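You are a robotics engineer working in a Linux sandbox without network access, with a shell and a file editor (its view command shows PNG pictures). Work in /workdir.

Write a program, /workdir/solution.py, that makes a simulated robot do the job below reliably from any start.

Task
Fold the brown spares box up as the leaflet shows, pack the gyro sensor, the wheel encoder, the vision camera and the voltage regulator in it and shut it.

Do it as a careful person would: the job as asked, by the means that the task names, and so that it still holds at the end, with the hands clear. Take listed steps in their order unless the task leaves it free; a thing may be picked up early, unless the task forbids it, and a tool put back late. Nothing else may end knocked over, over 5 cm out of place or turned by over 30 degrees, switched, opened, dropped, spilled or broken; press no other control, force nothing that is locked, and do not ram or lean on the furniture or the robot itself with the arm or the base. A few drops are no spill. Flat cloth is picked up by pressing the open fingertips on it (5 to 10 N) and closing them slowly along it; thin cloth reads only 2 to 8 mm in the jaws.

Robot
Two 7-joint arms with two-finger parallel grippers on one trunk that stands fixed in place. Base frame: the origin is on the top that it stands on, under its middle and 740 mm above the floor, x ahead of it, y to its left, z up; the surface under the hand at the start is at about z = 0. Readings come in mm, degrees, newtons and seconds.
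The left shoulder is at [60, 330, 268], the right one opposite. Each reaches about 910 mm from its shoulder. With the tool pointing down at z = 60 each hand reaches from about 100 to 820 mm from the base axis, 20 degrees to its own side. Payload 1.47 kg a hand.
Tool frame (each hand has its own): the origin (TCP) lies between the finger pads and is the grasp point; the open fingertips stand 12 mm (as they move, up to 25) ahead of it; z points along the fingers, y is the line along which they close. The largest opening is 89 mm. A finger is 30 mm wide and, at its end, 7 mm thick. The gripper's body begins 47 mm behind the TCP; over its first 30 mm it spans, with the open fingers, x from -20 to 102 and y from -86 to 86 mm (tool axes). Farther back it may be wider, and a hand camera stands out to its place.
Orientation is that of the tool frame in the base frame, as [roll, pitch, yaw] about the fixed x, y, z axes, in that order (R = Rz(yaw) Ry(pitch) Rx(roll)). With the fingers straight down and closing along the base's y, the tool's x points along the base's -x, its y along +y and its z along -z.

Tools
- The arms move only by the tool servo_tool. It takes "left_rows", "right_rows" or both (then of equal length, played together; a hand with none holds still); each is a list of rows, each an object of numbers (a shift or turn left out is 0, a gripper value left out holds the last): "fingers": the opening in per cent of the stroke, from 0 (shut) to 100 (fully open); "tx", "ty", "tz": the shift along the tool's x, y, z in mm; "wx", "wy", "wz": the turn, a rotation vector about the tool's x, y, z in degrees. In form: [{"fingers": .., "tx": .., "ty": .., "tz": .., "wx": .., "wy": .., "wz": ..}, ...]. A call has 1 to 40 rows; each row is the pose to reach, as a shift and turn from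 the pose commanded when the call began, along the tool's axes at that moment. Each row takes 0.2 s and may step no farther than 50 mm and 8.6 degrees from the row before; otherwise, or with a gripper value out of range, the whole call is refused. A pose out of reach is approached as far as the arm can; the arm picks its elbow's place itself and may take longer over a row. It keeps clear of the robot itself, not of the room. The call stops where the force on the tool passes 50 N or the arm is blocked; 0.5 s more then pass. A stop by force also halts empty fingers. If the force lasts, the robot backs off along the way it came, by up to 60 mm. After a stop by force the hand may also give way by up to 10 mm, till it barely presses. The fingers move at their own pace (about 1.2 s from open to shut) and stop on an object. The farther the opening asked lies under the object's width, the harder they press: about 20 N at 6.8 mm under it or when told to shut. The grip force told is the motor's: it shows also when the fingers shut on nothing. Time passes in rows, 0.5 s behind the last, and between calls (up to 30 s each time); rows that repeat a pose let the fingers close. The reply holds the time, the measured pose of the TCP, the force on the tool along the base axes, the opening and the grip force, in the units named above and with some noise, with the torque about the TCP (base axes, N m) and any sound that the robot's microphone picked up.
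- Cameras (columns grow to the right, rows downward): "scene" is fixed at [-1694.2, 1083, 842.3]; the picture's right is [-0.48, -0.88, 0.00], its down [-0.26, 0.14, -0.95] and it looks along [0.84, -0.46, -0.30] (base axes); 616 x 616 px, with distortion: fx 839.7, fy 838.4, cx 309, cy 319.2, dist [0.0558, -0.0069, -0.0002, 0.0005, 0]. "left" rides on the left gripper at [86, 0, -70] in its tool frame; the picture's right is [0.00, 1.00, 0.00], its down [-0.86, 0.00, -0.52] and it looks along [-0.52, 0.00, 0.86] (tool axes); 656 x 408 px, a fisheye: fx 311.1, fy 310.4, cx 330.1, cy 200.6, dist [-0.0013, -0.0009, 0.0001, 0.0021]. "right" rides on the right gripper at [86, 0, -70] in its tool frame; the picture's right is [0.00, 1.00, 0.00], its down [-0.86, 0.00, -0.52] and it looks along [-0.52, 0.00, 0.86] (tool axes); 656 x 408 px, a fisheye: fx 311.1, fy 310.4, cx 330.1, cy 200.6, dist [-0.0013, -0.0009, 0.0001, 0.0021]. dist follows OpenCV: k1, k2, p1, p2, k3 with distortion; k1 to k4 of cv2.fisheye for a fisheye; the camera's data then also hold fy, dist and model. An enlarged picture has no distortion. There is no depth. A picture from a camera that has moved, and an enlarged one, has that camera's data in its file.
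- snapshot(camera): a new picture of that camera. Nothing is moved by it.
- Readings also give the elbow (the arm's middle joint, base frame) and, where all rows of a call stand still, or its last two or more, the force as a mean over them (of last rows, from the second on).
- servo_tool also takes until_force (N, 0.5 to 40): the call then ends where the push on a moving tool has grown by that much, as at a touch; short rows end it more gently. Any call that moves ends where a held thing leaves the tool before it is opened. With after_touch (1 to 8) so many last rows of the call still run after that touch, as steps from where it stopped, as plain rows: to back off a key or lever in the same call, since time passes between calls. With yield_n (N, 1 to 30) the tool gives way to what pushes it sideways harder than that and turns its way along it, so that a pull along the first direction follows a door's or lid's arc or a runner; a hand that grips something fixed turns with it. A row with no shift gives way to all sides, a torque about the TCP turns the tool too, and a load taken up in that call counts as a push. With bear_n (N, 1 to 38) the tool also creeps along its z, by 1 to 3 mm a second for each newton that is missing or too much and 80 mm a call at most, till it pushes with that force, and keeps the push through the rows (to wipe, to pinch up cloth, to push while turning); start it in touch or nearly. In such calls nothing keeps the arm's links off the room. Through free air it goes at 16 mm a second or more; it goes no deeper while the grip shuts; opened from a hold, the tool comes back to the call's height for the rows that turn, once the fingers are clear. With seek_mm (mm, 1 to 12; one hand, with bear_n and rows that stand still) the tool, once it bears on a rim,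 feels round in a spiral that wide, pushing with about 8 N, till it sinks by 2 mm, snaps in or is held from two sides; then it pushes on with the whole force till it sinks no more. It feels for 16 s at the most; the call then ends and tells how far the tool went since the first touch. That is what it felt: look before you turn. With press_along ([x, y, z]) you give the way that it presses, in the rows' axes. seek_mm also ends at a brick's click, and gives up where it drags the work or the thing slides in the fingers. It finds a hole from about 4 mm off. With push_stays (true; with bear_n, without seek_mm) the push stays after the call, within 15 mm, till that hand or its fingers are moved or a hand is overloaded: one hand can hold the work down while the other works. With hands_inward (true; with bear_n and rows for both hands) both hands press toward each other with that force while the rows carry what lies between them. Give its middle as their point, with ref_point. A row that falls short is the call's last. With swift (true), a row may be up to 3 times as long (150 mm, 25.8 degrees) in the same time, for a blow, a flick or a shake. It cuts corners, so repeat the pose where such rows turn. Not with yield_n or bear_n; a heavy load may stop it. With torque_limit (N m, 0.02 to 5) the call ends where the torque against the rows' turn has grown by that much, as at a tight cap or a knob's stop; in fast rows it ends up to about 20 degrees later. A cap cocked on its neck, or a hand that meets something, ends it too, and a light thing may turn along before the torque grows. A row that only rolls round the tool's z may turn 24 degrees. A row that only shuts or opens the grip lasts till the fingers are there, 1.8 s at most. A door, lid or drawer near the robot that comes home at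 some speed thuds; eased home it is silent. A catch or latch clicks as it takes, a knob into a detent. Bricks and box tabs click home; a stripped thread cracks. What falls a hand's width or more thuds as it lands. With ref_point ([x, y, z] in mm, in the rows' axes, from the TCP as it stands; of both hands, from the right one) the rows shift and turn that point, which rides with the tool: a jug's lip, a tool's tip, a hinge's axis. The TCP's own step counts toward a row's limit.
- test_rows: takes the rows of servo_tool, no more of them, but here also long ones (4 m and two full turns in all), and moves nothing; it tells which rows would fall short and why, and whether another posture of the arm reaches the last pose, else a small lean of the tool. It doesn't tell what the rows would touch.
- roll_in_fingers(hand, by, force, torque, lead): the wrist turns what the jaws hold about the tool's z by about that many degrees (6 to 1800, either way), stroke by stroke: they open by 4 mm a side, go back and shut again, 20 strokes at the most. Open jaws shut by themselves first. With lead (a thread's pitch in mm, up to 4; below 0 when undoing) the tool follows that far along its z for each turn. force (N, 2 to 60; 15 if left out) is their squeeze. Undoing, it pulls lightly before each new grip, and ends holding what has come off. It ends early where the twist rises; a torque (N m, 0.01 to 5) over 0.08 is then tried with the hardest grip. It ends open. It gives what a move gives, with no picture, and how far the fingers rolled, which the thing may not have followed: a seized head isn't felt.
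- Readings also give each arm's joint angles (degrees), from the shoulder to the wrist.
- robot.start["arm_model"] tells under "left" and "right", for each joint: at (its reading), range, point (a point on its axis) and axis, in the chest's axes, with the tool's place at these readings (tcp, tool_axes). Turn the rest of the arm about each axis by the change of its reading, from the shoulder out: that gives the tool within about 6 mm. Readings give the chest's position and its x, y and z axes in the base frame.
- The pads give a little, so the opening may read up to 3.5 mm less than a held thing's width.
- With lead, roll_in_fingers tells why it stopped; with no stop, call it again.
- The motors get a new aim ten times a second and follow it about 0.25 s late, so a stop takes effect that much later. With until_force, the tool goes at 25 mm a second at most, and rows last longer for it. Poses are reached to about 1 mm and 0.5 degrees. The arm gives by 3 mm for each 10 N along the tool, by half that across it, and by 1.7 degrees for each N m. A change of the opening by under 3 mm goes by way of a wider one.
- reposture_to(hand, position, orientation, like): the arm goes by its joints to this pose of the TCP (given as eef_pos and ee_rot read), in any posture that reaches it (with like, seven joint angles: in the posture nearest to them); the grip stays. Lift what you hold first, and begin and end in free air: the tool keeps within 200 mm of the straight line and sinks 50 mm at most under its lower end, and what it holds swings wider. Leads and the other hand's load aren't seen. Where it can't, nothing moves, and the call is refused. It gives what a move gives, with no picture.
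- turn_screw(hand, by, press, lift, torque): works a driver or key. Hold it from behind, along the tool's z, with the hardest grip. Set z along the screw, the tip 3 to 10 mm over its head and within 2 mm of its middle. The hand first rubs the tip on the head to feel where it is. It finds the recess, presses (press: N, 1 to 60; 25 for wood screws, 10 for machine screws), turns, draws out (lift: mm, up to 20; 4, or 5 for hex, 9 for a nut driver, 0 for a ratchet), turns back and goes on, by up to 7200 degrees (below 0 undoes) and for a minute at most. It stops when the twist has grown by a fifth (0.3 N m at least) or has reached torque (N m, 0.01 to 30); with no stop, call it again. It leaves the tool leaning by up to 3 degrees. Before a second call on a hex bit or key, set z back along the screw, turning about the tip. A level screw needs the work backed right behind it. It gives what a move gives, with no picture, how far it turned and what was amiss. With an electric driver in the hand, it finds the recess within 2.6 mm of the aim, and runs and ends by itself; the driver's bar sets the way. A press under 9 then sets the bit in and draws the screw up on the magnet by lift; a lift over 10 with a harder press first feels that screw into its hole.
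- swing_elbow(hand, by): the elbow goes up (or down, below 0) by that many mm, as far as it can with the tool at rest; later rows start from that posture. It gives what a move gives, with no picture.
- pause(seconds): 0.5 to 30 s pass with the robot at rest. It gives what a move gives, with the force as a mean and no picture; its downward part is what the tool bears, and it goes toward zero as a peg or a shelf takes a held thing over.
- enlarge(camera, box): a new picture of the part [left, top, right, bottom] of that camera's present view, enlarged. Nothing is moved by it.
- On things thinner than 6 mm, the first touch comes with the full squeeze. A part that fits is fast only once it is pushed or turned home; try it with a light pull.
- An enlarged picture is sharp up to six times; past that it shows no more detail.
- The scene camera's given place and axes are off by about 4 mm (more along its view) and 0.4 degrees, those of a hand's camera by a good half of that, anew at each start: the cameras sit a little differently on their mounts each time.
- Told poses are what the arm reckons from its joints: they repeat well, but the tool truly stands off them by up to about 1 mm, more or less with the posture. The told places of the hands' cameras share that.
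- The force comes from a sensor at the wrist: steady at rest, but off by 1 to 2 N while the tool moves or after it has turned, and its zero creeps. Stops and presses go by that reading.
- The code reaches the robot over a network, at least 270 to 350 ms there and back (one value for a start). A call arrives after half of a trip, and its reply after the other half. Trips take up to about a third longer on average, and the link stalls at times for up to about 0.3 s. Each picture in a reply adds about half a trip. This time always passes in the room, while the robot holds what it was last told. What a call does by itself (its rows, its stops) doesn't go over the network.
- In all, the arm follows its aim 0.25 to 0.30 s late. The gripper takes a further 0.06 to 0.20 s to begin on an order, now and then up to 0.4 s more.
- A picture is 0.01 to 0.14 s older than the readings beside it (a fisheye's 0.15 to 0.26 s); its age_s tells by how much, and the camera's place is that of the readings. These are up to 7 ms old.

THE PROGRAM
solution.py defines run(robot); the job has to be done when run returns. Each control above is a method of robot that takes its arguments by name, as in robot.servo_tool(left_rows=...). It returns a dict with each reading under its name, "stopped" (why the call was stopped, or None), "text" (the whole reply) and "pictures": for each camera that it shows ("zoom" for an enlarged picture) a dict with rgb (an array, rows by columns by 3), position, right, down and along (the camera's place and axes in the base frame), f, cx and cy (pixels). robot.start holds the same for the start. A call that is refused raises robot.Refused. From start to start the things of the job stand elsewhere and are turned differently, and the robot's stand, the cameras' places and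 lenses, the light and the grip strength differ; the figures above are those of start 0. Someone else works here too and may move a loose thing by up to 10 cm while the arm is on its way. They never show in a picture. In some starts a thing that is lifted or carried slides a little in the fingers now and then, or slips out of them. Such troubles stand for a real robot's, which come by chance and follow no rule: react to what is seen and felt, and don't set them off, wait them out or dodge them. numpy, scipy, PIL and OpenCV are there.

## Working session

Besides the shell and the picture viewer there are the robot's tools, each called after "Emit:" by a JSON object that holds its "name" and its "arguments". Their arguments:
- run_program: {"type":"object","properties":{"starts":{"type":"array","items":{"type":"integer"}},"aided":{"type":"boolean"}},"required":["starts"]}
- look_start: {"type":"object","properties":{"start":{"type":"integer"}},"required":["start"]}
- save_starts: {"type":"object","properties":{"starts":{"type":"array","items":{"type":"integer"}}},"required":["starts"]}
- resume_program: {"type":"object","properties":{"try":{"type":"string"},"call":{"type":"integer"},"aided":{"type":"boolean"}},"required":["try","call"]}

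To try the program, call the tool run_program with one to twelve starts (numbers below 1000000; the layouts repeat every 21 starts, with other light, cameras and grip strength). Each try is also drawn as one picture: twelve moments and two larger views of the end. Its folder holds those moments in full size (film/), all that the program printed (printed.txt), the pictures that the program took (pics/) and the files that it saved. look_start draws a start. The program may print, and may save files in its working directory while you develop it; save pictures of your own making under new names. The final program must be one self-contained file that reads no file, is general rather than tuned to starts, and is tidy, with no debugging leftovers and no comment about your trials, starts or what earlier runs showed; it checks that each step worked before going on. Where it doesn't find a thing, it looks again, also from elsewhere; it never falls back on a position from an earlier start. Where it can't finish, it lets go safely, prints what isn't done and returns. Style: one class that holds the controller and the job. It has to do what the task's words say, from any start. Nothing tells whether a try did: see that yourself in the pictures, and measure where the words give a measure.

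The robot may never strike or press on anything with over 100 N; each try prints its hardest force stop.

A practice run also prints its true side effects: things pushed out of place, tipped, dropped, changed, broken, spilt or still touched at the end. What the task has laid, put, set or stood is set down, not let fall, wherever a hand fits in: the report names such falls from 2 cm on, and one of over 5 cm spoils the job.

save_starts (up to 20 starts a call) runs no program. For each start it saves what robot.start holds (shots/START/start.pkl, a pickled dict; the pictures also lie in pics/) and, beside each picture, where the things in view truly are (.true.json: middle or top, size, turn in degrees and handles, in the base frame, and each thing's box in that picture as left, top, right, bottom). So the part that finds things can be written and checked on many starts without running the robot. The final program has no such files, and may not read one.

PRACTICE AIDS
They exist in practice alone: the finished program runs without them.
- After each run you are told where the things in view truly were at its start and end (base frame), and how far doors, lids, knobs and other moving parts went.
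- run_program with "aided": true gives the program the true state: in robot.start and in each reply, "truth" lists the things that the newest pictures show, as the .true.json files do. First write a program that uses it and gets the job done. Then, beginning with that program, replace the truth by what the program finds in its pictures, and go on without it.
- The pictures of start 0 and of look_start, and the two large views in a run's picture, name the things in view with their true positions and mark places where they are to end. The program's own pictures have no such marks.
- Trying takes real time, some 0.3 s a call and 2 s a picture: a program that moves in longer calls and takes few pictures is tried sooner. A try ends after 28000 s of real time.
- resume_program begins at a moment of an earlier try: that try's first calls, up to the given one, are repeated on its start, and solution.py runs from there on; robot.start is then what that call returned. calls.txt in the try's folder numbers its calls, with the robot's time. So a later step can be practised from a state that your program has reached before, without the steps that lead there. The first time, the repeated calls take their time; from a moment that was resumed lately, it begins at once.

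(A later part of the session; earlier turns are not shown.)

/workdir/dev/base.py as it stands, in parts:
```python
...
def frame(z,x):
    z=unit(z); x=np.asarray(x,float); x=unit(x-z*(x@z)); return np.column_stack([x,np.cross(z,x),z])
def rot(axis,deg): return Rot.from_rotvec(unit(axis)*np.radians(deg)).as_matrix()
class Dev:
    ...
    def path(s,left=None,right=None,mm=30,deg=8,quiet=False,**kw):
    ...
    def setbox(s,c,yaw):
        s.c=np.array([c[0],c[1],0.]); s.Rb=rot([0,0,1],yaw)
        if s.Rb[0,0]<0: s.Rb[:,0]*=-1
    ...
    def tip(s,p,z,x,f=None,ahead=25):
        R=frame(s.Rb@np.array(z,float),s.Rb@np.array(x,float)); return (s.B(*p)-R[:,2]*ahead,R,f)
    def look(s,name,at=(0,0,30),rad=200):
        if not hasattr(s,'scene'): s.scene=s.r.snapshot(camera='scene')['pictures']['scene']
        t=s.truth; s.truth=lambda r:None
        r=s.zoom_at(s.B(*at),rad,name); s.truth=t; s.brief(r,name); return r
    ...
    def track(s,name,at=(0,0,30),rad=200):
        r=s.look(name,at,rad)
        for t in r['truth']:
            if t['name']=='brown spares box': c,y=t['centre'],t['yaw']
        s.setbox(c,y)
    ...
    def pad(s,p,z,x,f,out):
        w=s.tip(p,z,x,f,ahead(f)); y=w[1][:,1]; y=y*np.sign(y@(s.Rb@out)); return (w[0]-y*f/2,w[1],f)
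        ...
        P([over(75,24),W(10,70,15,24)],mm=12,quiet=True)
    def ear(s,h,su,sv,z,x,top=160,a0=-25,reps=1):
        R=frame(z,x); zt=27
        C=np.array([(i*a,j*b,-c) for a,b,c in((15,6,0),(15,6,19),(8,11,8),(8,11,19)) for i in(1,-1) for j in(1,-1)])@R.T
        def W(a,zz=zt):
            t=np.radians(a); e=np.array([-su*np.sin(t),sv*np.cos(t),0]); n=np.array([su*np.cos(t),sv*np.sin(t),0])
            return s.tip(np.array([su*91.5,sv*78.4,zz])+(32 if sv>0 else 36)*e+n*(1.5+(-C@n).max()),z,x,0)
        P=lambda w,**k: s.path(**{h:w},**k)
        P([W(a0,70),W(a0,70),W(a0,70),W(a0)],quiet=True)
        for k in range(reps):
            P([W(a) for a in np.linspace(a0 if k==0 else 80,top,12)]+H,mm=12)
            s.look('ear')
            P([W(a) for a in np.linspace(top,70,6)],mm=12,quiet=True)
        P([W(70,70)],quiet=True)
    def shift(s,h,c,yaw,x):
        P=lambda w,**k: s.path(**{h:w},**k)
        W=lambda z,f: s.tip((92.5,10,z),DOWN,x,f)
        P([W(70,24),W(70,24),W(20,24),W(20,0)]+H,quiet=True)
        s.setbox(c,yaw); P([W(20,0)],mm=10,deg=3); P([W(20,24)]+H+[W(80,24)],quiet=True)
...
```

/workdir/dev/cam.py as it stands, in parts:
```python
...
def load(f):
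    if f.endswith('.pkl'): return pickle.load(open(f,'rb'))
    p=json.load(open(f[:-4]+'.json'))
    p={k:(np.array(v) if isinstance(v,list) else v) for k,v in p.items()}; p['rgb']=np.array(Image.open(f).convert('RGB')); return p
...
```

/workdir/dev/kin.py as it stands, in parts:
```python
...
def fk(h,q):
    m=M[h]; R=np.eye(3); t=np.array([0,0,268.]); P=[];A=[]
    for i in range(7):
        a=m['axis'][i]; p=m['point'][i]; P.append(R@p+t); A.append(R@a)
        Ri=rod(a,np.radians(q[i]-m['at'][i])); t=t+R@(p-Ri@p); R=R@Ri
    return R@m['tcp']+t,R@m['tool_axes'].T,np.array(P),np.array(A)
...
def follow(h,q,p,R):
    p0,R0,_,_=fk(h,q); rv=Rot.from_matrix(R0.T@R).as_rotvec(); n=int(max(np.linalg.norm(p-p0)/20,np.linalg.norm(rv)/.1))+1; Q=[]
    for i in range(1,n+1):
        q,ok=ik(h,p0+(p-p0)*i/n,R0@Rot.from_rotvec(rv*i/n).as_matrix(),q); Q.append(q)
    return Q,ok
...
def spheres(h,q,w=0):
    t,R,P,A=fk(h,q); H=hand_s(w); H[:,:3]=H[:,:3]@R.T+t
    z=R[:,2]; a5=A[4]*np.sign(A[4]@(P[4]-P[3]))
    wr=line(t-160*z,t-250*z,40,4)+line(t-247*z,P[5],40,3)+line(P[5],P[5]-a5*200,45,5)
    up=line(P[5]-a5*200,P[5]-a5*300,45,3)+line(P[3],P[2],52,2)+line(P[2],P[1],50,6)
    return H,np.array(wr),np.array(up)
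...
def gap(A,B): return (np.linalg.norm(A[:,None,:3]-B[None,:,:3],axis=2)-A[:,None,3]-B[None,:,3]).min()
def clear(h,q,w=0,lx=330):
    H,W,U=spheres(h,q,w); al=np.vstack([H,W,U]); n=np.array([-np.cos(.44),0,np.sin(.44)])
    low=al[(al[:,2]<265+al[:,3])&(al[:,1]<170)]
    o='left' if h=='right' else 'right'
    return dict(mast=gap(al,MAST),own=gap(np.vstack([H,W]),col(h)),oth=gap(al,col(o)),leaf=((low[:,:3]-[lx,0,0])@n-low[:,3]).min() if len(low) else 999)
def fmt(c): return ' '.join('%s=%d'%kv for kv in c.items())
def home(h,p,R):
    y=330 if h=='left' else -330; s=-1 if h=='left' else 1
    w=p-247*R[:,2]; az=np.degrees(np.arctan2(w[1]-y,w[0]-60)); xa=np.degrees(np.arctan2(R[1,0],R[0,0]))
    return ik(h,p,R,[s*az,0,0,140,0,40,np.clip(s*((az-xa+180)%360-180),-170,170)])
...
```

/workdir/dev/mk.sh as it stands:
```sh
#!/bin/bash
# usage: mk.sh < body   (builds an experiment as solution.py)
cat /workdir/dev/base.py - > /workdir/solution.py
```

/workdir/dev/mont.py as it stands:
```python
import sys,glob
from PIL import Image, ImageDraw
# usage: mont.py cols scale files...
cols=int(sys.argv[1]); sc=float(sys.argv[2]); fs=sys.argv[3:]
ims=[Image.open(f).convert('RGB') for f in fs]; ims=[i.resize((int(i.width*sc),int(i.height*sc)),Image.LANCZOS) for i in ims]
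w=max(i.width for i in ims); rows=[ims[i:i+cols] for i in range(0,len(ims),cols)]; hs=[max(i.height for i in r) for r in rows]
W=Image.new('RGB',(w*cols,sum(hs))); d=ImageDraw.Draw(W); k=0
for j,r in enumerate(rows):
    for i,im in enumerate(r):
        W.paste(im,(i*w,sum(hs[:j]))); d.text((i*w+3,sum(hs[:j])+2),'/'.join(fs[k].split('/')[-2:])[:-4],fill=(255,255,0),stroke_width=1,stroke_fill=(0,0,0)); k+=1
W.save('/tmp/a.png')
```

View /tmp/a.png

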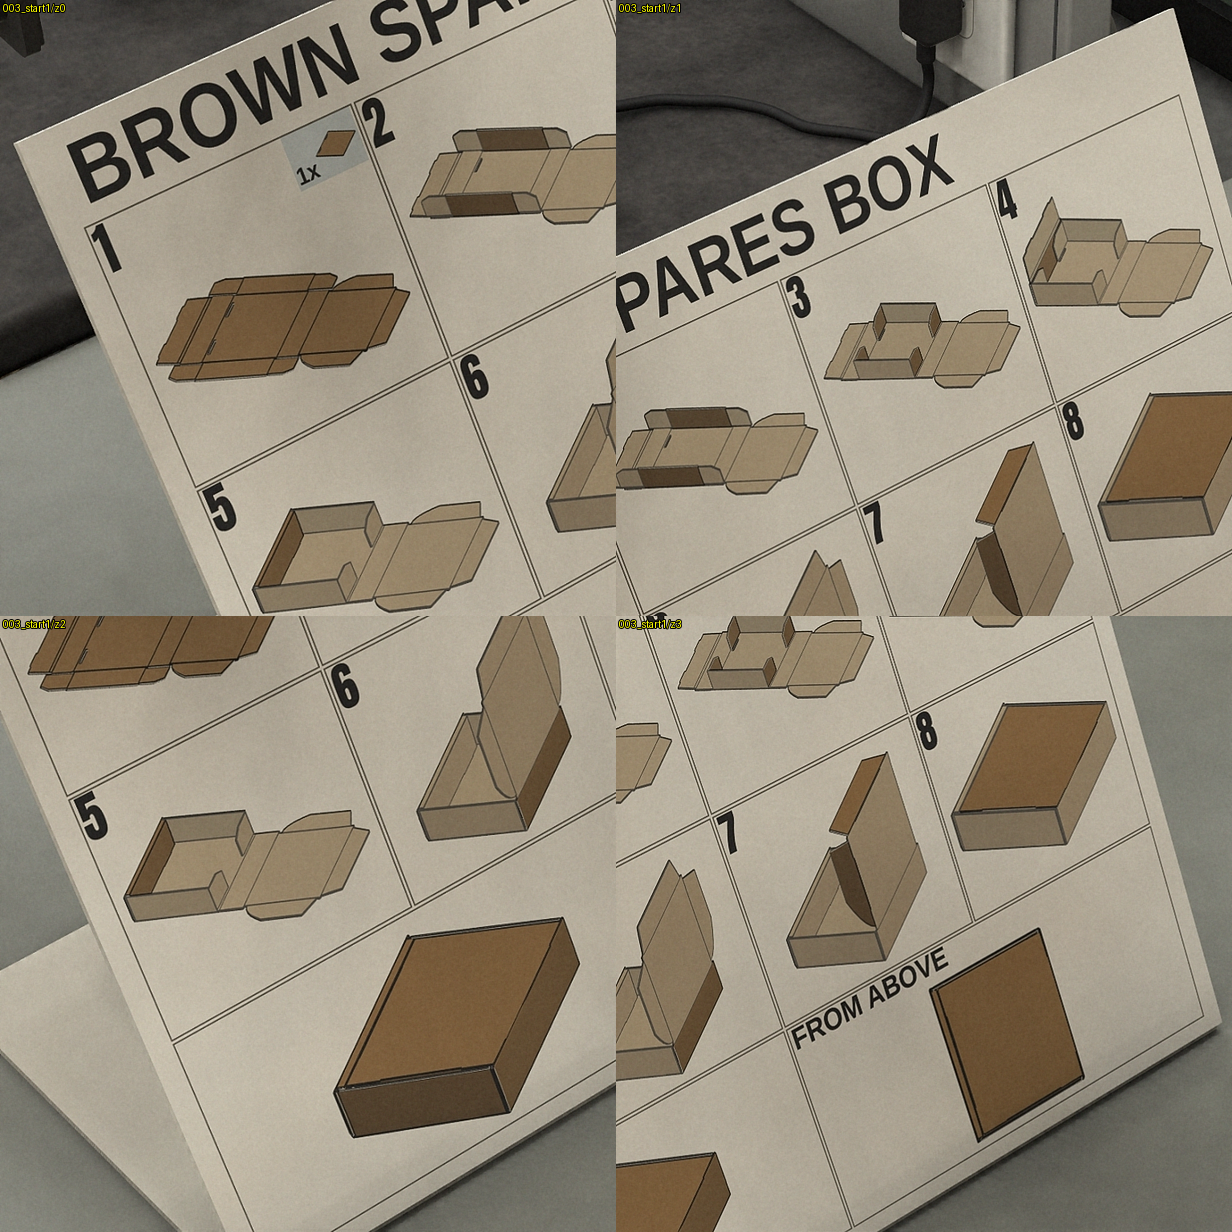

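```bash
cd /workdir; python3 - <<'EOF'
s=open('dev/base.py').read()
a=s.index("    def ear(s,"); b=s.index("    def shift(s,")
s=s[:a]+'''    def ear(s,h,su,sv,z,x,top=165,a0=-25,reps=1,zt=9,dbg=False):
        R=frame(z,x); r=42 if sv>0 else 47
        C=np.array([(i*a,j*b,-c) for a,b,c in((15,6,0),(15,6,19),(8,10,10)) for i in(1,-1) for j in(1,-1)])@R.T
        def W(a,zz=zt):
            t=np.radians(a); e=np.array([-su*np.sin(t),sv*np.cos(t),0]); n=np.array([su*np.cos(t),sv*np.sin(t),0])
            return s.tip(np.array([su*91.5,sv*78.4,zz])+(r+12*abs(np.cos(t))-4*abs(np.sin(t)))*e+n*(1.5+(-C@n).max()),z,x,0)
        P=lambda w,**k: s.path(**{h:w},**k)
        P([W(a0,70),W(a0,70),W(a0,70),W(a0)],quiet=True)
        if dbg:
            P([W(a) for a in np.linspace(a0,40,5)]+H,mm=14); s.look('e40')
            P([W(a) for a in np.linspace(40,100,5)]+H,mm=14); s.look('e100'); a0=100
        for k in range(reps):
            P([W(a) for a in np.linspace(a0 if k==0 else 80,top,12)]+H,mm=14)
            s.look('ear')
            P([W(a) for a in np.linspace(top,70,6)],mm=20,quiet=True)
        P([W(70,70)],quiet=True)
'''+s[b:]
open('dev/base.py','w').write(s)
EOF
tail -22 runs/017_start4/solution.py
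dev/mk.sh <<'EOF'
def run(robot):
    d=Dev(robot); d.setbox([153.3,-126.6],180); xr=[0,-1,0]
    d.ear('right',1,-1,[-.1,0,-1],xr,165,dbg=True); d.look('a')
    d.ear('right',1,1,[-.1,0,-1],xr,172,dbg=True); d.look('b')
EOF
```

```text
def ik(h,p,R,q,n=60):
    q=np.array(q,float); rg=M[h]['range']
    for _ in range(n):
        t,Rt,P,A=fk(h,q); e=np.r_[(p-t)/300,Rot.from_matrix(R@Rt.T).as_rotvec()]
        if np.abs(e).max()<1e-3: break
        J=np.vstack([np.cross(A,t-P).T/300,A.T]); dq=np.degrees(J.T@np.linalg.solve(J@J.T+1e-3*np.eye(6),e))
        q=np.clip(q+dq*min(1,15/np.abs(dq).max()),rg[:,0],rg[:,1])
    return q,np.abs(e).max()<3e-3
def home(h,p,R):
    y=330 if h=='left' else -330; s=-1 if h=='left' else 1
    w=p-247*R[:,2]; az=np.degrees(np.arctan2(w[1]-y,w[0]-60)); xa=np.degrees(np.arctan2(R[1,0],R[0,0]))
    return ik(h,p,R,[s*az,0,0,140,0,40,np.clip(s*((az-xa+180)%360-180),-170,170)])
def run(robot):
    d=Dev(robot); d.setbox([153.3,-126.6],180)
    xl=[0,1,0]; xr=[0,-1,0]
    d.path(right=[d.rel('right',[0,0,45])],quiet=True)
    d.ear('right',1,-1,[-.25,0,-1],xr,160); d.look('a')
    d.ear('right',1,1,[-.25,0,-1],xr,170); d.look('b')
    d.path(left=[d.rel('left',[0,0,80]),d.rel('left',[-20,0,80])],quiet=True)
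    d.shift('right',(198,-112),180,xr); d.track('c')
    d.hold('right',(50,40,3),[-0.2,0,-1],xr)
    d.flap('left',(-91.5,5,0),(-1,0,0),46.5,xl); d.track('d')
```

Emit:
{"name": "resume_program", "arguments": {"try": "016_start4", "call": 53, "aided": true}}

```text
start 4: the program ran to its end; ended at 145 s after 22 calls; force stops 0; side effects: spares box is still touched; picture: runs/018_start4/film.png
truly, at the start (base frame, mm): brown spares box middle [109.0, -148.0, 2.0], turned 178.0 degrees; gyro sensor middle [47.0, 162.0, 17.0], turned -100.0 degrees; brown spares box inside top [109.0, -149.0, 3.0], turned 178.0 degrees; wheel encoder middle [119.0, 192.0, 17.0], turned -93.0 degrees; vision camera middle [191.0, 162.0, 18.0], turned -86.0 degrees; voltage regulator middle [263.0, 198.0, 17.0], turned -79.0 degrees; leaflet middle [540.0, -98.0, 133.0], turned -94.0 degrees; brown spares box left front ear middle [227.0, -44.0, 2.0], turned to -0.0 degrees (shut 90.0, open 0.0); brown spares box left side middle [224.0, -151.0, 2.0], turned to 0.0 degrees (shut 90.0, open 0.0)
truly, at the end (base frame, mm): brown spares box middle [97.0, -166.0, 2.0], turned 180.0 degrees; gyro sensor middle [47.0, 162.0, 17.0], turned -100.0 degrees; brown spares box inside top [97.0, -168.0, 3.0], turned 180.0 degrees; wheel encoder middle [119.0, 192.0, 17.0], turned -93.0 degrees; vision camera middle [191.0, 162.0, 18.0], turned -86.0 degrees; voltage regulator middle [263.0, 198.0, 17.0], turned -79.0 degrees; brown spares box front wall middle [97.0, -61.0, 2.0], turned to 0.1 degrees (shut 90.0, open 0.0); brown spares box left back ear middle [194.0, -271.0, 25.0], turned to -9.4 degrees (shut 90.0, open 0.0); brown spares box wall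 top middle [97.0, -34.0, 2.0], turned to -0.5 degrees (shut 90.0, open 0.0); brown spares box left side middle [190.0, -166.0, 25.0], turned to 85.9 degrees (shut 90.0, open 0.0); brown spares box left front ear middle [189.0, -59.0, 25.0], turned to 1.8 degrees (shut 90.0, open 0.0); brown spares box inner wall middle [97.0, -8.0, 2.0], turned to 1.4 degrees (shut 90.0, open 0.0); brown spares box right side middle [-18.0, -166.0, 2.0], turned to 1.3 degrees (shut 90.0, open 0.0); brown spares box right front ear middle [-18.0, -59.0, 2.0], turned to 0.1 degrees (shut 90.0, open 0.0); brown spares box back wall middle [97.0, -272.0, 2.0], turned to 0.3 degrees (shut 90.0, open 0.0); brown spares box left lid wing middle [202.0, -375.0, 2.0], turned to 0.1 degrees (shut 90.0, open 0.0)
truly, parts that move: brown spares box left front ear turns from 90 (shut) to 0 (open) degrees: -0 at the start, -9.7 to 14.1 on the way, 1.8 at the end; brown spares box left side turns from 90 (shut) to 0 (open) degrees: 0 at the start, 0 to 113.2 on the way, 85.9 at the end; brown spares box right side turns from 90 (shut) to 0 (open) degrees: 0.2 at the start, 0.2 to 1.4 on the way, 1.3 at the end; brown spares box left back ear turns from 90 (shut) to 0 (open) degrees: -9.7 at the start, -9.7 to -9.4 on the way, -9.4 at the end; brown spares box front wall turns from 90 (shut) to 0 (open) degrees: 0.1 at the start, -4.8 to 0.1 on the way, 0.1 at the end; brown spares box right front ear turns from 90 (shut) to 0 (open) degrees: 0 at the start, 0 to 0.1 on the way, 0.1 at the end; brown spares box back wall turns from 90 (shut) to 0 (open) degrees: 0.1 at the start, 0.1 to 1.2 on the way, 0.3 at the end; brown spares box right back ear turns from 90 (shut) to 0 (open) degrees: 0.2 at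 the start, 0.2 to 1.4 on the way, 1.3 at the end
 114 r tip [  75.4 -131.9   10.5] F [10.2 -6.1 -2.2] w 0.0 q -2,13,61,146,-14,29,-19
  T e40 box [156.0, -112.0, 2.0] y-166.0 t0 LFE=14 RS=1 LS=101 FW=-1 IW=1 LBE=-10
   !! right off by 15.3
 117 r tip [ 54.9 -98.4  14.7] F [ 17.  -16.6   1.6] w 0.0 q -35,16,90,154,-24,28,-11
  T e100 box [133.0, -138.0, 3.0] y-170.0 t1 LFE=14 RS=1 LS=113 FW=-5 WT=1 IW=2 BW=1 RBE=1 LBE=-10
   !! right off by 15.4
 122 r tip [ 53.  -14.5   4.6] F [-0.3 -0.1  0. ] w 0.0 q -60,26,103,163,-39,36,-10
  T ear box [96.0, -167.0, 2.0] y180.0 t0 LS=86 IW=1 RS=1 LBE=-9 RBE=1
  T a box [96.0, -167.0, 2.0] y180.0 t0 LFE=2 LS=86 IW=1 RS=1 LBE=-9 RBE=1
 135 r tip [ 71.8 125.4   9.4] F [-0.1  0.1  0. ] w 0.0 q -143,31,158,180,-16,35,-57
  T e40 box [97.0, -167.0, 2.0] y180.0 t0 LBE=-9 LS=86 LFE=2 IW=1 RS=1
   !! right off by 41.0
path t=137.3  ["right hand out of reach, approached as far as the arm can: row 2 (row 2: the arm would meet the robot's body; short by 8.0 mm and 0.0 degrees)"]
 137 r tip [ 70.1 124.    9.4] F [-0.1  0.2  0.2] w 0.0 q -143,32,159,181,-15,35,-57
  T e100 box [97.0, -166.0, 2.0] y180.0 t0 LBE=-9 LS=86 LFE=2 IW=1 RS=1
   !! right off by 96.6
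path t=139.1  ["right hand out of reach, approached as far as the arm can: row 1 (row 1: the arm would meet the robot's body; short by 14.0 mm and 0.0 degrees)"]
 139 r tip [ 70.2 124.1   9.4] F [0.  0.2 0.1] w 0.0 q -143,32,159,181,-15,35,-57
  T ear box [97.0, -166.0, 2.0] y180.0 t0 LBE=-9 LS=86 LFE=2 IW=1 RS=1
   !! right off by 37.8
  T b box [97.0, -166.0, 2.0] y180.0 t0 LBE=-9 LS=86 LFE=2 IW=1 RS=1
```

```bash
cd /workdir
python3 - <<'EOF'
s=open('dev/base.py').read()
a=s.index("    def ear(s,"); b=s.index("        P=lambda w,**k: s.path(**{h:w},**k)\n        P([W(a0,70)")
s=s[:a]+'''    def ear(s,h,su,sv,z,x,top=165,a0=-20,reps=1,zt=7,dbg=False,f=22):
        R=frame(z,x); r=41 if sv>0 else 47; o=np.sign(R[0,1]*su)
        C=np.array([(i*a,o*b,-c) for a,b,c in((15,0,0),(15,6,0),(8,11,10)) for i in(1,-1)])@R.T
        def W(a,zz=zt):
            t=np.radians(a); e=np.array([-su*np.sin(t),sv*np.cos(t),0]); n=np.array([su*np.cos(t),sv*np.sin(t),0])
            d=-C@n; w=np.exp((d-d.max())/1.5); c=w@C/w.sum()
            if a<30: c=C[:2][np.argmin(C[:2]@e)]
            return s.pad(np.array([su*91.5,sv*78.4,zz])+(r-c@e)*e+n*(1.5-c@n),z,x,f,np.array([su,0,0]))
'''+s[b:]
open('dev/base.py','w').write(s)
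EOF
dev/mk.sh <<'EOF'
def run(robot):
    d=Dev(robot); d.setbox([153.3,-126.6],180); xr=[0,-1,0]
    d.ear('right',1,-1,[-.15,0,-1],xr,165,dbg=True); d.track('a')
    d.ear('right',1,1,[-.15,0,-1],xr,172,dbg=True); d.look('b')
EOF
```

```text
(no output)
```

Emit:
{"name": "resume_program", "arguments": {"try": "016_start4", "call": 53, "aided": true}}

```text
start 4: the program ran to its end; ended at 141 s after 21 calls; force stops 1, the hardest at 50 N; side effects: spares box is still touched; spares box left side is still touched; picture: runs/019_start4/film.png
truly, at the start (base frame, mm): brown spares box middle [109.0, -148.0, 2.0], turned 178.0 degrees; gyro sensor middle [47.0, 162.0, 17.0], turned -100.0 degrees; brown spares box inside top [109.0, -149.0, 3.0], turned 178.0 degrees; wheel encoder middle [119.0, 192.0, 17.0], turned -93.0 degrees; vision camera middle [191.0, 162.0, 18.0], turned -86.0 degrees; voltage regulator middle [263.0, 198.0, 17.0], turned -79.0 degrees; leaflet middle [540.0, -98.0, 133.0], turned -94.0 degrees; brown spares box left front ear middle [227.0, -44.0, 2.0], turned to -0.0 degrees (shut 90.0, open 0.0); brown spares box left side middle [224.0, -151.0, 2.0], turned to 0.0 degrees (shut 90.0, open 0.0)
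truly, at the end (base frame, mm): brown spares box middle [116.0, -109.0, 2.0], turned 178.0 degrees; gyro sensor middle [47.0, 162.0, 17.0], turned -100.0 degrees; brown spares box inside top [116.0, -111.0, 3.0], turned 178.0 degrees; wheel encoder middle [119.0, 192.0, 17.0], turned -93.0 degrees; vision camera middle [191.0, 162.0, 18.0], turned -86.0 degrees; voltage regulator middle [263.0, 198.0, 17.0], turned -79.0 degrees; brown spares box left back ear middle [212.0, -217.0, 23.0], turned to -6.6 degrees (shut 90.0, open 0.0); brown spares box left side middle [213.0, -113.0, 24.0], turned to 74.8 degrees (shut 90.0, open 0.0); brown spares box right side middle [1.0, -105.0, 2.0], turned to 0.3 degrees (shut 90.0, open 0.0); brown spares box back wall middle [112.0, -214.0, 2.0], turned to 0.0 degrees (shut 90.0, open 0.0); brown spares box front wall middle [120.0, -4.0, 2.0], turned to 0.0 degrees (shut 90.0, open 0.0); brown spares box left front ear middle [188.0, -34.0, 32.0], turned to 91.4 degrees (shut 90.0, open 0.0); brown spares box right back ear middle [-3.0, -209.0, 2.0], turned to 0.4 degrees (shut 90.0, open 0.0); brown spares box wall top middle [121.0, 23.0, 2.0], turned to 0.0 degrees (shut 90.0, open 0.0); brown spares box left lid wing middle [213.0, -321.0, 2.0], turned to 0.0 degrees (shut 90.0, open 0.0); brown spares box right front ear middle [5.0, 3.0, 2.0], turned to 0.0 degrees (shut 90.0, open 0.0)
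truly, parts that move: brown spares box left front ear turns from 90 (shut) to 0 (open) degrees: -0 at the start, -9.7 to 166 on the way, 91.4 at the end; brown spares box left side turns from 90 (shut) to 0 (open) degrees: 0 at the start, 0 to 85.9 on the way, 74.8 at the end; brown spares box right side turns from 90 (shut) to 0 (open) degrees: 0.2 at the start, 0.2 to 0.3 on the way, 0.3 at the end; brown spares box left back ear turns from 90 (shut) to 0 (open) degrees: -9.7 at the start, -9.7 to -3.1 on the way, -6.6 at the end; brown spares box front wall turns from 90 (shut) to 0 (open) degrees: 0.1 at the start, 0 to 0.2 on the way, 0 at the end; brown spares box right front ear turns from 90 (shut) to 0 (open) degrees: 0 at the start, 0 to 0 on the way, 0 at the end; brown spares box back wall turns from 90 (shut) to 0 (open) degrees: 0.1 at the start, 0 to 0.1 on the way, 0 at the end; brown spares box right back ear turns from 90 (shut) to 0 (open) degrees: 0.2 at the start, 0.2 to 0.5 on the way, 0.4 at the end
 112 r tip [  51.9 -130.7   10. ] F [ 0.2 -0.6  0.2] w 21.6 q -10,18,69,146,-17,32,-15
  T e40 box [153.0, -127.0, 2.0] y-180.0 t0 LFE=39 LS=86
 116 r tip [ 30.1 -86.8   9.4] F [-0.  -0.7 -0.3] w 21.6 q -34,21,90,155,-27,32,-9
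  T e100 box [153.0, -127.0, 2.0] y-180.0 t0 LFE=102 LS=86 LBE=-10
 120 r tip [ 55.2 -40.5   9.3] F [-0.6  0.1 -0.1] w 21.6 q -53,25,98,160,-33,35,-13
  T ear box [153.0, -127.0, 2.0] y-180.0 t0 LFE=166 LS=78 LBE=-10
  T a box [153.0, -127.0, 2.0] y-180.0 t0 LFE=92 LS=77 LBE=-10
   !! right off by 42.3
path t=131.7  ["right hand out of reach, approached as far as the arm can: row 3 (row 3: the arm would meet the robot's body; short by 11.0 mm and 0.0 degrees)", 'stops so far: 1, the hardest at 50 N']
 132 r tip [ 97.1 132.    9.7] F [0.3 0.3 0.1] w 22.0 q -98,73,96,167,-71,78,-23
  T e40 box [141.0, -123.0, 2.0] y178.0 t0 LBE=-4 LS=40
   !! right off by 75.3
path t=133.5  ["right hand out of reach, approached as far as the arm can: row 1 (row 1: the arm would meet the robot's body; short by 11.0 mm and 0.0 degrees)", 'stops so far: 1, the hardest at 50 N']
 134 r tip [ 97.  131.9   9.6] F [0.1 0.3 0. ] w 21.6 q -98,73,96,167,-71,78,-23
  T e100 box [141.0, -123.0, 2.0] y178.0 t0 LBE=-4 LS=40
   !! right off by 85.4
path t=136.1  ["right hand out of reach, approached as far as the arm can: row 2 (row 2: the arm would meet the robot's body; short by 13.0 mm and 0.0 degrees)", 'stops so far: 1, the hardest at 50 N']
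 136 r tip [ 87.1 124.6   9.2] F [0.6 0.6 0.2] w 22.0 q -95,104,91,168,-82,107,-15
  T ear box [134.0, -119.0, 2.0] y178.0 t0 LBE=-4 LS=46
   !! right off by 56.8
   !! right off by 84.0
  T b box [116.0, -109.0, 2.0] y178.0 t0 LBE=-7 LS=75 LFE=91
```

```bash
cd /workdir; sed -n 53,75p runs/019_start4/calls.txt | tr '\n' ';'; ls runs/019_start4/film; tail -5 runs/016_start4/printed.txt; python3 dev/mont.py 3 0.7 runs/019_start4/film/0[4-9]*
```

```text
53 105.5 s enlarge;54 108.7 s servo_tool;55 111.9 s servo_tool;56 112.2 s snapshot;57 112.6 s enlarge;58 115.8 s servo_tool;59 116.2 s enlarge;60 120.4 s servo_tool;61 121.0 s enlarge;62 123.4 s servo_tool;63 125.0 s servo_tool;64 125.3 s enlarge;65 130.2 s servo_tool;66 131.7 s servo_tool;67 132.0 s enlarge;68 133.5 s servo_tool;69 133.8 s enlarge;70 136.1 s servo_tool;71 136.5 s enlarge;72 139.1 s servo_tool;73 140.1 s servo_tool;74 140.4 s enlarge;00_105s.png
01_112s.png
02_112s.png
03_112s.png
04_112s.png
05_120s.png
06_120s.png
07_130s.png
08_130s.png
09_139s.png
10_139s.png
11_141s.png
  T p3 box [153.0, -127.0, 1.0] y-180.0 t0 LS=151 LBE=-42 LFE=-42
  T r4 box [153.0, -127.0, 2.0] y-180.0 t0 LS=89 LBE=-25 LFE=-25
 116 r tip [49.1 20.8 16. ] F [ 9.   8.6 17.7] w 16.8 q 28,-14,17,166,22,39,-64
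  T p4 box [153.0, -127.0, 1.0] y-180.0 t0 LS=161 LBE=-77 LFE=-78
  T r5 box [153.0, -127.0, 2.0] y-180.0 t0 LS=93 LBE=-40 LFE=-40
```

View /tmp/a.png

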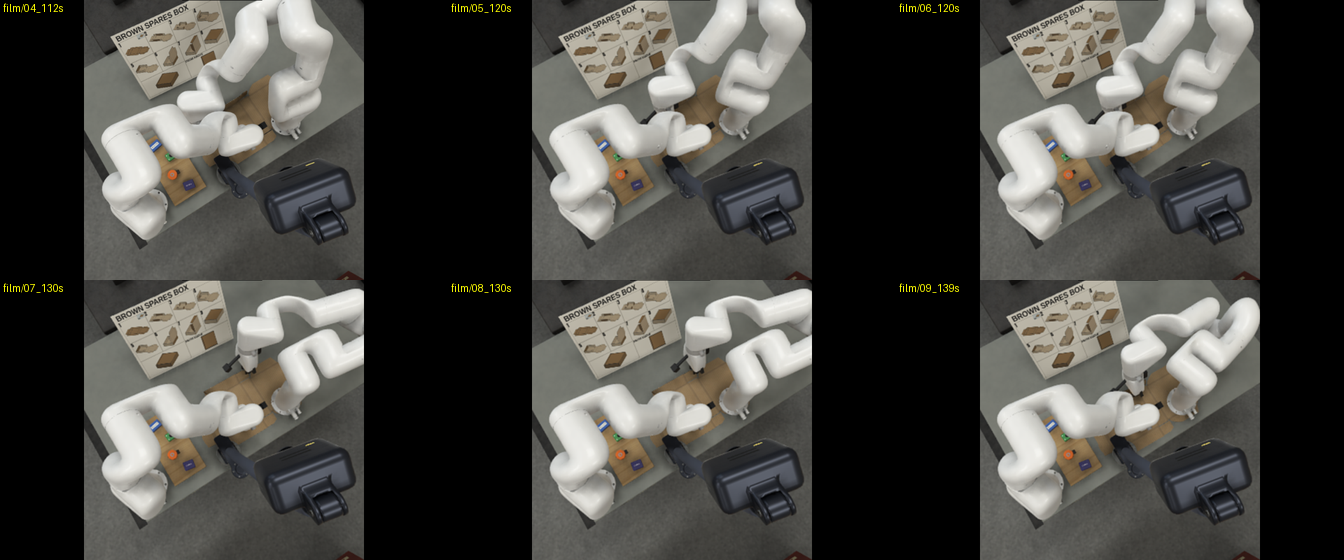

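```bash
cd /workdir
grep -n "tip" runs/015_start4/printed.txt | tail -12; grep -n "tip" runs/016_start4/printed.txt | head -5; cd dev; cat > /tmp/t.py <<'EOF'
import sys; sys.path.insert(0,'/workdir/dev')
from kin import *
np.set_printoptions(precision=0,suppress=True)
q=np.array([28,-14,17,166,22,39,-64.])
B=lambda u,v,z:[153.3+u,-126.6-v,z]
for p in [(100,20,70),(110,-135,70),(110,-135,9),(52,-130,10),(30,-87,9),(55,-40,9),(35,-110,9),(35,-110,70),(100,130,70),(100,130,9)]:
    Q,ok=follow('right',q,*tip(B(*p),[-.15,0,-1],[0,1,0])); q=Q[-1]; print(p,q,ok,fmt(clear('right',q,22)))
for q in [(-10,18,69,146,-17,32,-15),(-34,21,90,155,-27,32,-9),(-98,73,96,167,-71,78,-23),(-143,31,158,180,-16,35,-57)]:
    t,R,P,A=fk('right',np.array(q,float)); print(t,P[3],fmt(clear('right',np.array(q,float),22)))
EOF
python3 /tmp/t.py
```

```text
1: 41 l tip [-54.  -13.8   1.8] F [ -3.3 -10.6  28. ] w 0.0 q 70,17,17,133,-31,33,24
2: 51 r tip [120.9  20.    3. ] F [ 1.3 -0.1  0. ] w 30.0 q 22,-5,17,161,11,29,-61
3: 54 r tip [114.1  19.7  24.2] F [ 9.2  3.4 -0.2] w 31.6 q 23,-11,17,162,13,34,-61
6: 62 r tip [91.5 19.3 40. ] F [ 4.6 -0.   0.8] w 14.8 q 23,-12,15,158,17,46,-65
8: 65 r tip [69.1 18.9 38.1] F [2.7 0.1 3.3] w 14.4 q 25,-15,16,161,19,45,-64
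10: 69 r tip [56.3 18.8 27.4] F [3.2 2.6 8.1] w 14.4 q 26,-15,17,164,21,43,-63
12: 73 r tip [53.8 18.8 12.2] F [ 7.2  8.4 19.4] w 20.4 q 27,-12,18,165,22,38,-63
15: 75 l tip [-51.9 -13.3   1.9] F [-3.6 -7.  26.2] w 0.0 q 70,17,17,133,-31,33,24
2: 76 r tip [53.6 20.6 26.8] F [7.6 5.  7.7] w 16.4 q 27,-16,17,165,22,43,-64
5: 83 r tip [53.4 20.5 26.5] F [7.1 3.9 6.9] w 16.4 q 27,-16,17,165,22,42,-64
8: 91 r tip [53.2 20.7 26.6] F [7.1 3.6 6.3] w 16.8 q 27,-16,17,165,22,42,-64
11: 109 r tip [51.1 20.4 23.1] F [ 8.4  7.5 14.5] w 16.4 q 28,-15,17,165,22,41,-64
14: 116 r tip [49.1 20.8 16. ] F [ 9.   8.6 17.7] w 16.8 q 28,-14,17,166,22,39,-64
(100, 20, 70) [ 25. -22.  16. 161.  15.  48. -62.] True mast=179 own=116 oth=359 leaf=63
(110, -135, 70) [ 29.   2.  27. 138.   9.  45. -41.] True mast=141 own=205 oth=240 leaf=54
(110, -135, 9) [ 30.  12.  26. 140.   3.  34. -38.] True mast=130 own=199 oth=250 leaf=28
(52, -130, 10) [ 33.   6.  30. 147.   8.  31. -35.] True mast=73 own=174 oth=218 leaf=81
(30, -87, 9) [ 32.  -2.  32. 156.  18.  30. -42.] True mast=55 own=135 oth=244 leaf=100
(55, -40, 9) [ 29.  -7.  27. 161.  20.  31. -52.] True mast=98 own=115 oth=297 leaf=77
(35, -110, 9) [ 32.   2.  32. 152.  13.  30. -37.] True mast=56 own=153 oth=226 leaf=96
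(35, -110, 70) [ 32. -10.  32. 150.  19.  44. -41.] True mast=73 own=162 oth=215 leaf=122
(100, 130, 70) [ 14. -36.   5. 170.   7.  53. -77.] True mast=227 own=71 oth=458 leaf=63
(100, 130, 9) [ 14. -20.   6. 174.   8.  35. -78.] True mast=217 own=54 oth=467 leaf=37
[215.  10.  38.] [ 175. -300.  541.] mast=78 own=178 oth=218 leaf=77
[192. -34.  37.] [ 176. -345.  542.] mast=57 own=142 oth=241 leaf=98
[ 255. -258.   34.] [  73. -613.  359.] mast=219 own=88 oth=469 leaf=37
[ 234. -249.   36.] [ -15. -411.  544.] mast=193 own=23 oth=451 leaf=62
```

```bash
cd /workdir
python3 dev/mont.py 7 0.3 $(for i in $(seq 0 20); do echo shots/$i/pics/000_scene.png; done)
```

```text
(no output)
```

View /tmp/a.png

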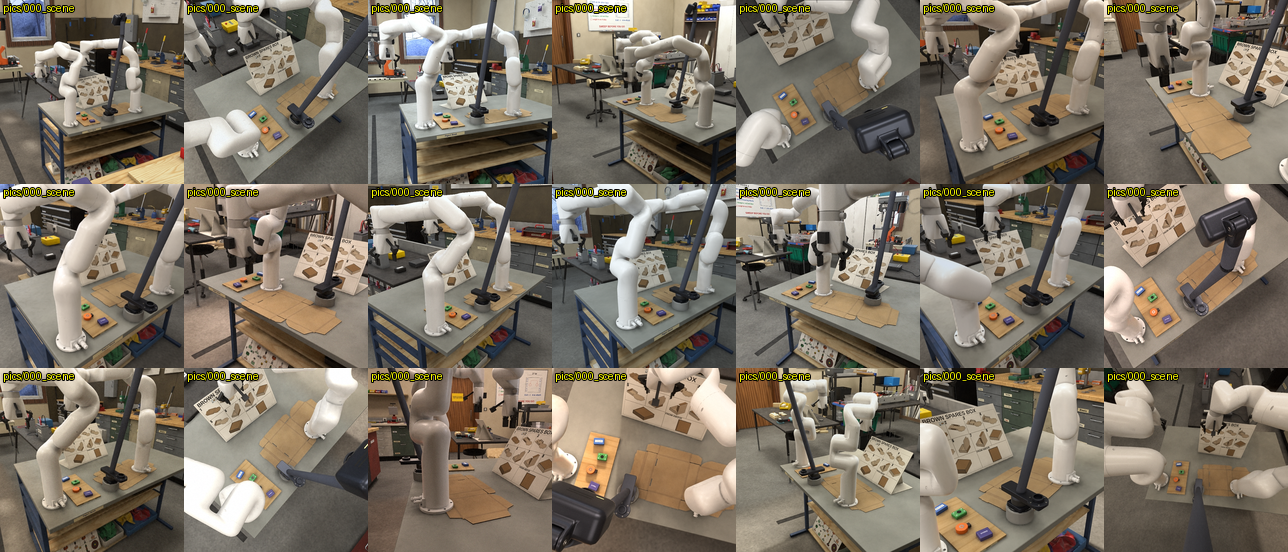

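```bash
cd /workdir/dev; cat > srch.py <<'EOF'
from kin import *
import itertools
def boxR(yaw): return rot([0,0,1],yaw)@np.diag([1,-1,1.])
def world(st,p,z,x,a=25):
    Rb=boxR(st[2]); return tip(np.array([st[0],st[1],0])+Rb@np.array(p,float),Rb@np.array(z,float),Rb@np.array(x,float),a)
def evalp(h,st,poses,w=22):
    c={};Q=[]
    for p,z,x in poses:
        q,ok=home(h,*world(st,p,z,x))
        if not ok: return None,None
        d=clear(h,q,w,325); d['own']-=35; d['oth']-=30; d['j']=min(178-q[3],170-abs(q[6]))*4
        for k,v in d.items(): c[k]=min(c.get(k,999),v)
        Q.append(q)
    return c,Q
def pair(Ql,Qr,wl=0,wr=0):
    return min(gap(np.vstack(spheres('left',a,wl)),np.vstack(spheres('right',b,wr))) for a in Ql for b in Qr)
def earposes(su,sv,cam,lv=0,out=125):
    z=[-su*.15,-sv*lv,-1]; return [((su*(u-11),sv*v,7),z,[0,cam,0]) for u,v in((out,135),(48,125),(42,90),(66,40))]
if __name__=='__main__':
  for su,sv in((1,-1),(1,1),(-1,-1),(-1,1)):
    print('ear',su,sv)
    for yaw in (-15,0,15):
     for x in(150,175,200,220):
      o=[]
      for y in range(-60,-241,-30):
        best=(-999,'')
        for h,cam in itertools.product(('left','right'),(1,-1)):
            c,Q=evalp(h,(x,y,yaw),earposes(su,sv,cam))
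            if c: k=min(c,key=c.get); best=max(best,(c[k],h[0]+'-+'[cam>0]+k[:2]))
        o.append('%4d%-4s'%best if best[0]>0 else '   .    ')
      if any('.' not in a for a in o): print('%3d'%yaw,x,''.join(o))
EOF
time python3 srch.py
```

```text
ear 1 -1
  0 150   22l+le  22r+le  22r+le  22l-le  22l-le  22l-le  22l-le
 15 150   27l-ma  25l-ma  23l-ma  24l-ma  38r-ma  55l+ma  59l+le
 15 175   36l-le  36l-le  36l+le  36l-le  36l+le  36l+le  36l+le
 15 200   13l-le  13l+le  13l-le  13l-le  14l-le  14l-le  13r-le
ear 1 1
-15 150   31l-ot  14l-ot   3l-ot   .       .       .       .    
-15 175   36l-le  36l-le  26l-ot  10l-ot   .       .       .    
-15 200   13l-le  13l-le  13l-le  13l-le   .       .       .    
  0 150   22l-le  22l-le  22l-le  15l-ot   3l-ot   .       .    
ear -1 -1
-15 200    4r-ma   6r-ma   .       .       .       .       .    
-15 220   24r-ma  21r-ma   5r-ma   .       .       0l+ma   2l+ot
  0 220    3r-ma   .       .       .       .       3l+ma   1l+ot
 15 200    .       .       .       .       1l+ma   3l+ot   .    
 15 220    .       .       .       .       1l+ma  14l+ot   .    
ear -1 1
real	0m22.925s
user	0m22.757s
sys	0m0.096s
```

```bash
cd /workdir/dev; cat > /tmp/t.py <<'EOF'
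import sys; sys.path.insert(0,'/workdir/dev')
from srch import *
def ep(su,sv,cam,psi,out=115):
    t=np.radians(psi); e=np.array([-su*np.sin(t),sv*np.cos(t),0]); n=np.array([su*np.cos(t),sv*np.sin(t),0]); o=[]
    for a in(-30,45,90,160):
        t=np.radians(a); c=np.array([su*91.5,sv*78.4,7])+(47 if sv<0 else 41)*np.array([-su*np.sin(t),sv*np.cos(t),0])
        o.append((c+15*e-11*n,[0,0,-1],cam*e))
    return o
for su,sv in((-1,-1),(-1,1)):
    print('ear',su,sv)
    for yaw in (-20,0,20):
     for x in(180,200,220):
      o=[]
      for y in range(-80,-241,-30):
        best=(-999,'')
        for h,cam,psi in itertools.product(('left','right'),(1,-1),(-30,0,45)):
            c,Q=evalp(h,(x,y,yaw),ep(su,sv,cam,psi))
            if c: k=min(c,key=c.get); best=max(best,(c[k],h[0]+'-+'[cam>0]+k[:2]+str(psi)))
        o.append('%4d%-7s'%best)
      print('%3d'%yaw,x,''.join(o))
EOF
time python3 /tmp/t.py
```

```text
ear -1 -1
-20 180   12r+ma45    1l+ma45    1l+ma45    4l+ma45    8l+ma45   21l+ma45 
-20 200   23l+ma45   17r+ma0    13l+ma45   22l+ma45   26l+ma45   39l+ma45 
-20 220   37l+ma45   36r+ma0    31l+ma0    36l+ma45   45l+le45   45l+le45 
  0 180  -15l+ma45  -32l-ma0   -34l-ma0   -24r+ma0     0l+ma45   11l-ma-30
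  0 200   -2l+ma45  -22l-ma45  -25r+ma45  -19r-ma-30   2l-ma0    12l+ot45 
  0 220    3l+ma45   -6l+ma45   -7r+ma45   -6l+ma45   10l+ma45   22l+ot45 
 20 180  -36l+ma0   -36r-ma-30 -18r-ma0    -1l-ma0    19l-ma-30  -3l-ot-30
 20 200  -34l+ma-30 -35r-ma-30 -12r+ma45    3l+ma45   24l-ma-30   4l-ot0  
 20 220  -34r+ma0   -31r+ma0    -9r-ma0    15l+ma45   26l-ma-30  17l-ot0  
ear -1 1
-20 180   21l-ot-30  -1l-ot45  -30l-ot45  -59l-ot45  -79l+ot45 -108l+ot45 
-20 200   21l-ot-30   3l-ot45  -23l-ot45  -48l+ot45  -78l-ot45 -106l+ot45 
-20 220   22l-ot-30  11l-ot45  -14l-ot45  -43l-ot45  -70l-ot45  -94l-ot45 
  0 180    3l+ot45  -25l-ot45  -54l-ot45  -82l-ot45 -102l-ot45 -100l-ot45 
  0 200    8l+ot45  -20l-ot45  -49l+ot45  -75l-ot45  -83l+ot45  -82l-ot45 
  0 220   13l+ot45  -14l-ot45  -39l-ot45  -57l-ot45  -64l+ot45  -64l-ot45 
 20 180   -7l-ot45  -28l-ot45  -45l-ot45  -57l-ot45  -64l-ot0   -65l+ot45 
 20 200    5l-ot45  -11l-ot45  -28l-ot45  -38l+ot45  -46l-ot0   -48l+ot45 
 20 220   21l-ot45    4l-ot45  -10l-ot45  -21l+ot45  -27l-ot0   -31l+ot45 
real	0m17.042s
user	0m17.163s
sys	0m0.052s
```

```bash
cd /workdir
for r in 010 014 015; do sed -n '/^def run/,$p' runs/${r}_start4/solution.py; done; python3 -c "
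import json
for t in json.load(open('shots/16/pics/000_scene.true.json'))['things']: print(t['name'],t.get('centre'),t.get('yaw'))" | head -8
```

```text
def run(robot):
    d=Dev(robot); d.scene=robot.start['pictures']['scene']; d.setbox([109,-148],178.2)
    xl=[0,1,0]; xr=[0,-1,0]
    d.path(left=[([220,200,300],frame(DOWN,[0,-1,0]),None),d.tip((60,0,200),DOWN,xl,None,12)],right=[([500,-100,330],frame(DOWN,[0,1,0]),0),([380,-300,330],None,None)])
    d.path(left=[d.tip((10,20,120),DOWN,xl,None,12),d.tip((10,20,10),DOWN,xl,None,12)])
    d.path(left=[d.rel('left',[0,0,-20])],mm=2,until_force=5)
    d.path(left=[d.rel('left',[0,0,-2])]+H,mm=2)
    z=d.cmd['left'][0][2]-12
    d.setbox([150,-120],188)
    d.path(left=[d.tip((10,20,z),DOWN,xl,None,12)],mm=6); d.look('a')
    d.setbox([150,-120],180)
    d.path(left=[d.tip((10,20,z),DOWN,xl,None,12)],mm=6,deg=2); d.track('b')
    d.path(left=[d.rel('left',[0,0,30]),d.tip((-30,-10,25),[0.1,0,-1],xl,0),*H,*H,d.tip((-30,-10,8),[0.1,0,-1],xl,0)])
    d.path(left=[d.rel('left',[0,0,-20])],mm=2,until_force=5)
    d.path(left=[d.rel('left',[0,0,-6])]+H,mm=2)
    zr=[-0.1,0,-1]
    d.path(right=[d.tip((155,20,200),zr,xr),d.tip((155,20,6),zr,xr)])
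    d.path(right=[d.rel('right',[0,0,-15])],mm=1,until_force=3); d.hand('left')
    d.path(right=[d.rel('right',[0,0,0.3])]+H)
    d.path(right=[d.rel('right',[-16,0,0])],mm=1,until_force=5)
    d.path(right=[d.rel('right',[-1,0,0])]+H)
    d.zoom('right',[230,130,430,330],'c')
    d.path(right=[d.rel('right',[-0.3,0,5])]+H,mm=2)
    d.path(right=[d.rel('right',[-1.5,0,7])]+H,mm=2)
    d.brief(d.zoom('right',[230,130,430,330],'d')); d.look('e')
def run(robot):
    d=Dev(robot); d.setbox([153.5,-126],180)
    xl=[0,1,0]; xr=[0,-1,0]; zr=[-0.12,0,-1]
    d.path(right=[d.rel('right',[-2,0,-0.7])]+H)
    d.path(right=[d.rel('right',[-2,0,0])]+H)
    p0,R=d.cmd['right']
    def arc(a,r=46.5):
        t=np.radians(a); return (p0+d.Rb@[r*(np.cos(t)-1),0,r*np.sin(t)],R,None)
    for a in (10,25,50,75):
        d.path(right=[arc(a-8),arc(a)]+H,mm=3); d.look('a%d'%a)
    d.zoom('right',[180,30,480,330],'c')
    def pad(a,r,f=30,z=zr):
        t=np.radians(a); w=d.tip((91.5+r*np.cos(t)+1.5*np.sin(t),20,1.5+r*np.sin(t)-1.5*np.cos(t)),z,xr,f,24)
        y=w[1][:,1]; y=y*np.sign(y@d.Rb[:,0]); return (w[0]-y*f/2,w[1],f)
    d.path(right=[pad(80,45),pad(82,36)]+H,mm=3); d.look('b')
    for a in (110,140,160,172):
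        d.path(right=[pad(a-15,36,30,[-.2,0,-1]),pad(a,36,30,[-.2,0,-1])]+H,mm=3); d.look('c%d'%a)
    d.zoom('right',[180,30,480,330],'d'); d.hand('left')
    d.path(right=[pad(a,36,30,[-.2,0,-1]) for a in range(160,60,-15)]+H,mm=6); d.look('e')
    d.zoom('right',[180,30,480,330],'f')
def run(robot):
    d=Dev(robot); d.setbox([155,-125],180)
    xl=[0,1,0]; xr=[0,-1,0]
    d.hold('left',(-55,-15,3),[0.2,0,-1],xl)
    d.path(right=[d.tip((135,20,200),[-.12,0,-1],xr,30)],quiet=True)
    d.flap('right',(91.5,20,0),(1,0,0),46.5,xr,180)
    d.track('e'); d.hand('left')
    d.zoom('right',[180,30,480,330],'f')
brown spares box [165.0, -144.0, 2.0] -167.0
gyro sensor [47.0, 162.0, 17.0] -100.0
brown spares box inside None -167.0
wheel encoder [119.0, 192.0, 17.0] -93.0
vision camera [191.0, 162.0, 18.0] -86.0
voltage regulator [263.0, 198.0, 17.0] -79.0
leaflet [527.0, -124.0, 133.0] -82.0
brown spares box left front ear [253.0, -13.0, 2.0] None
```

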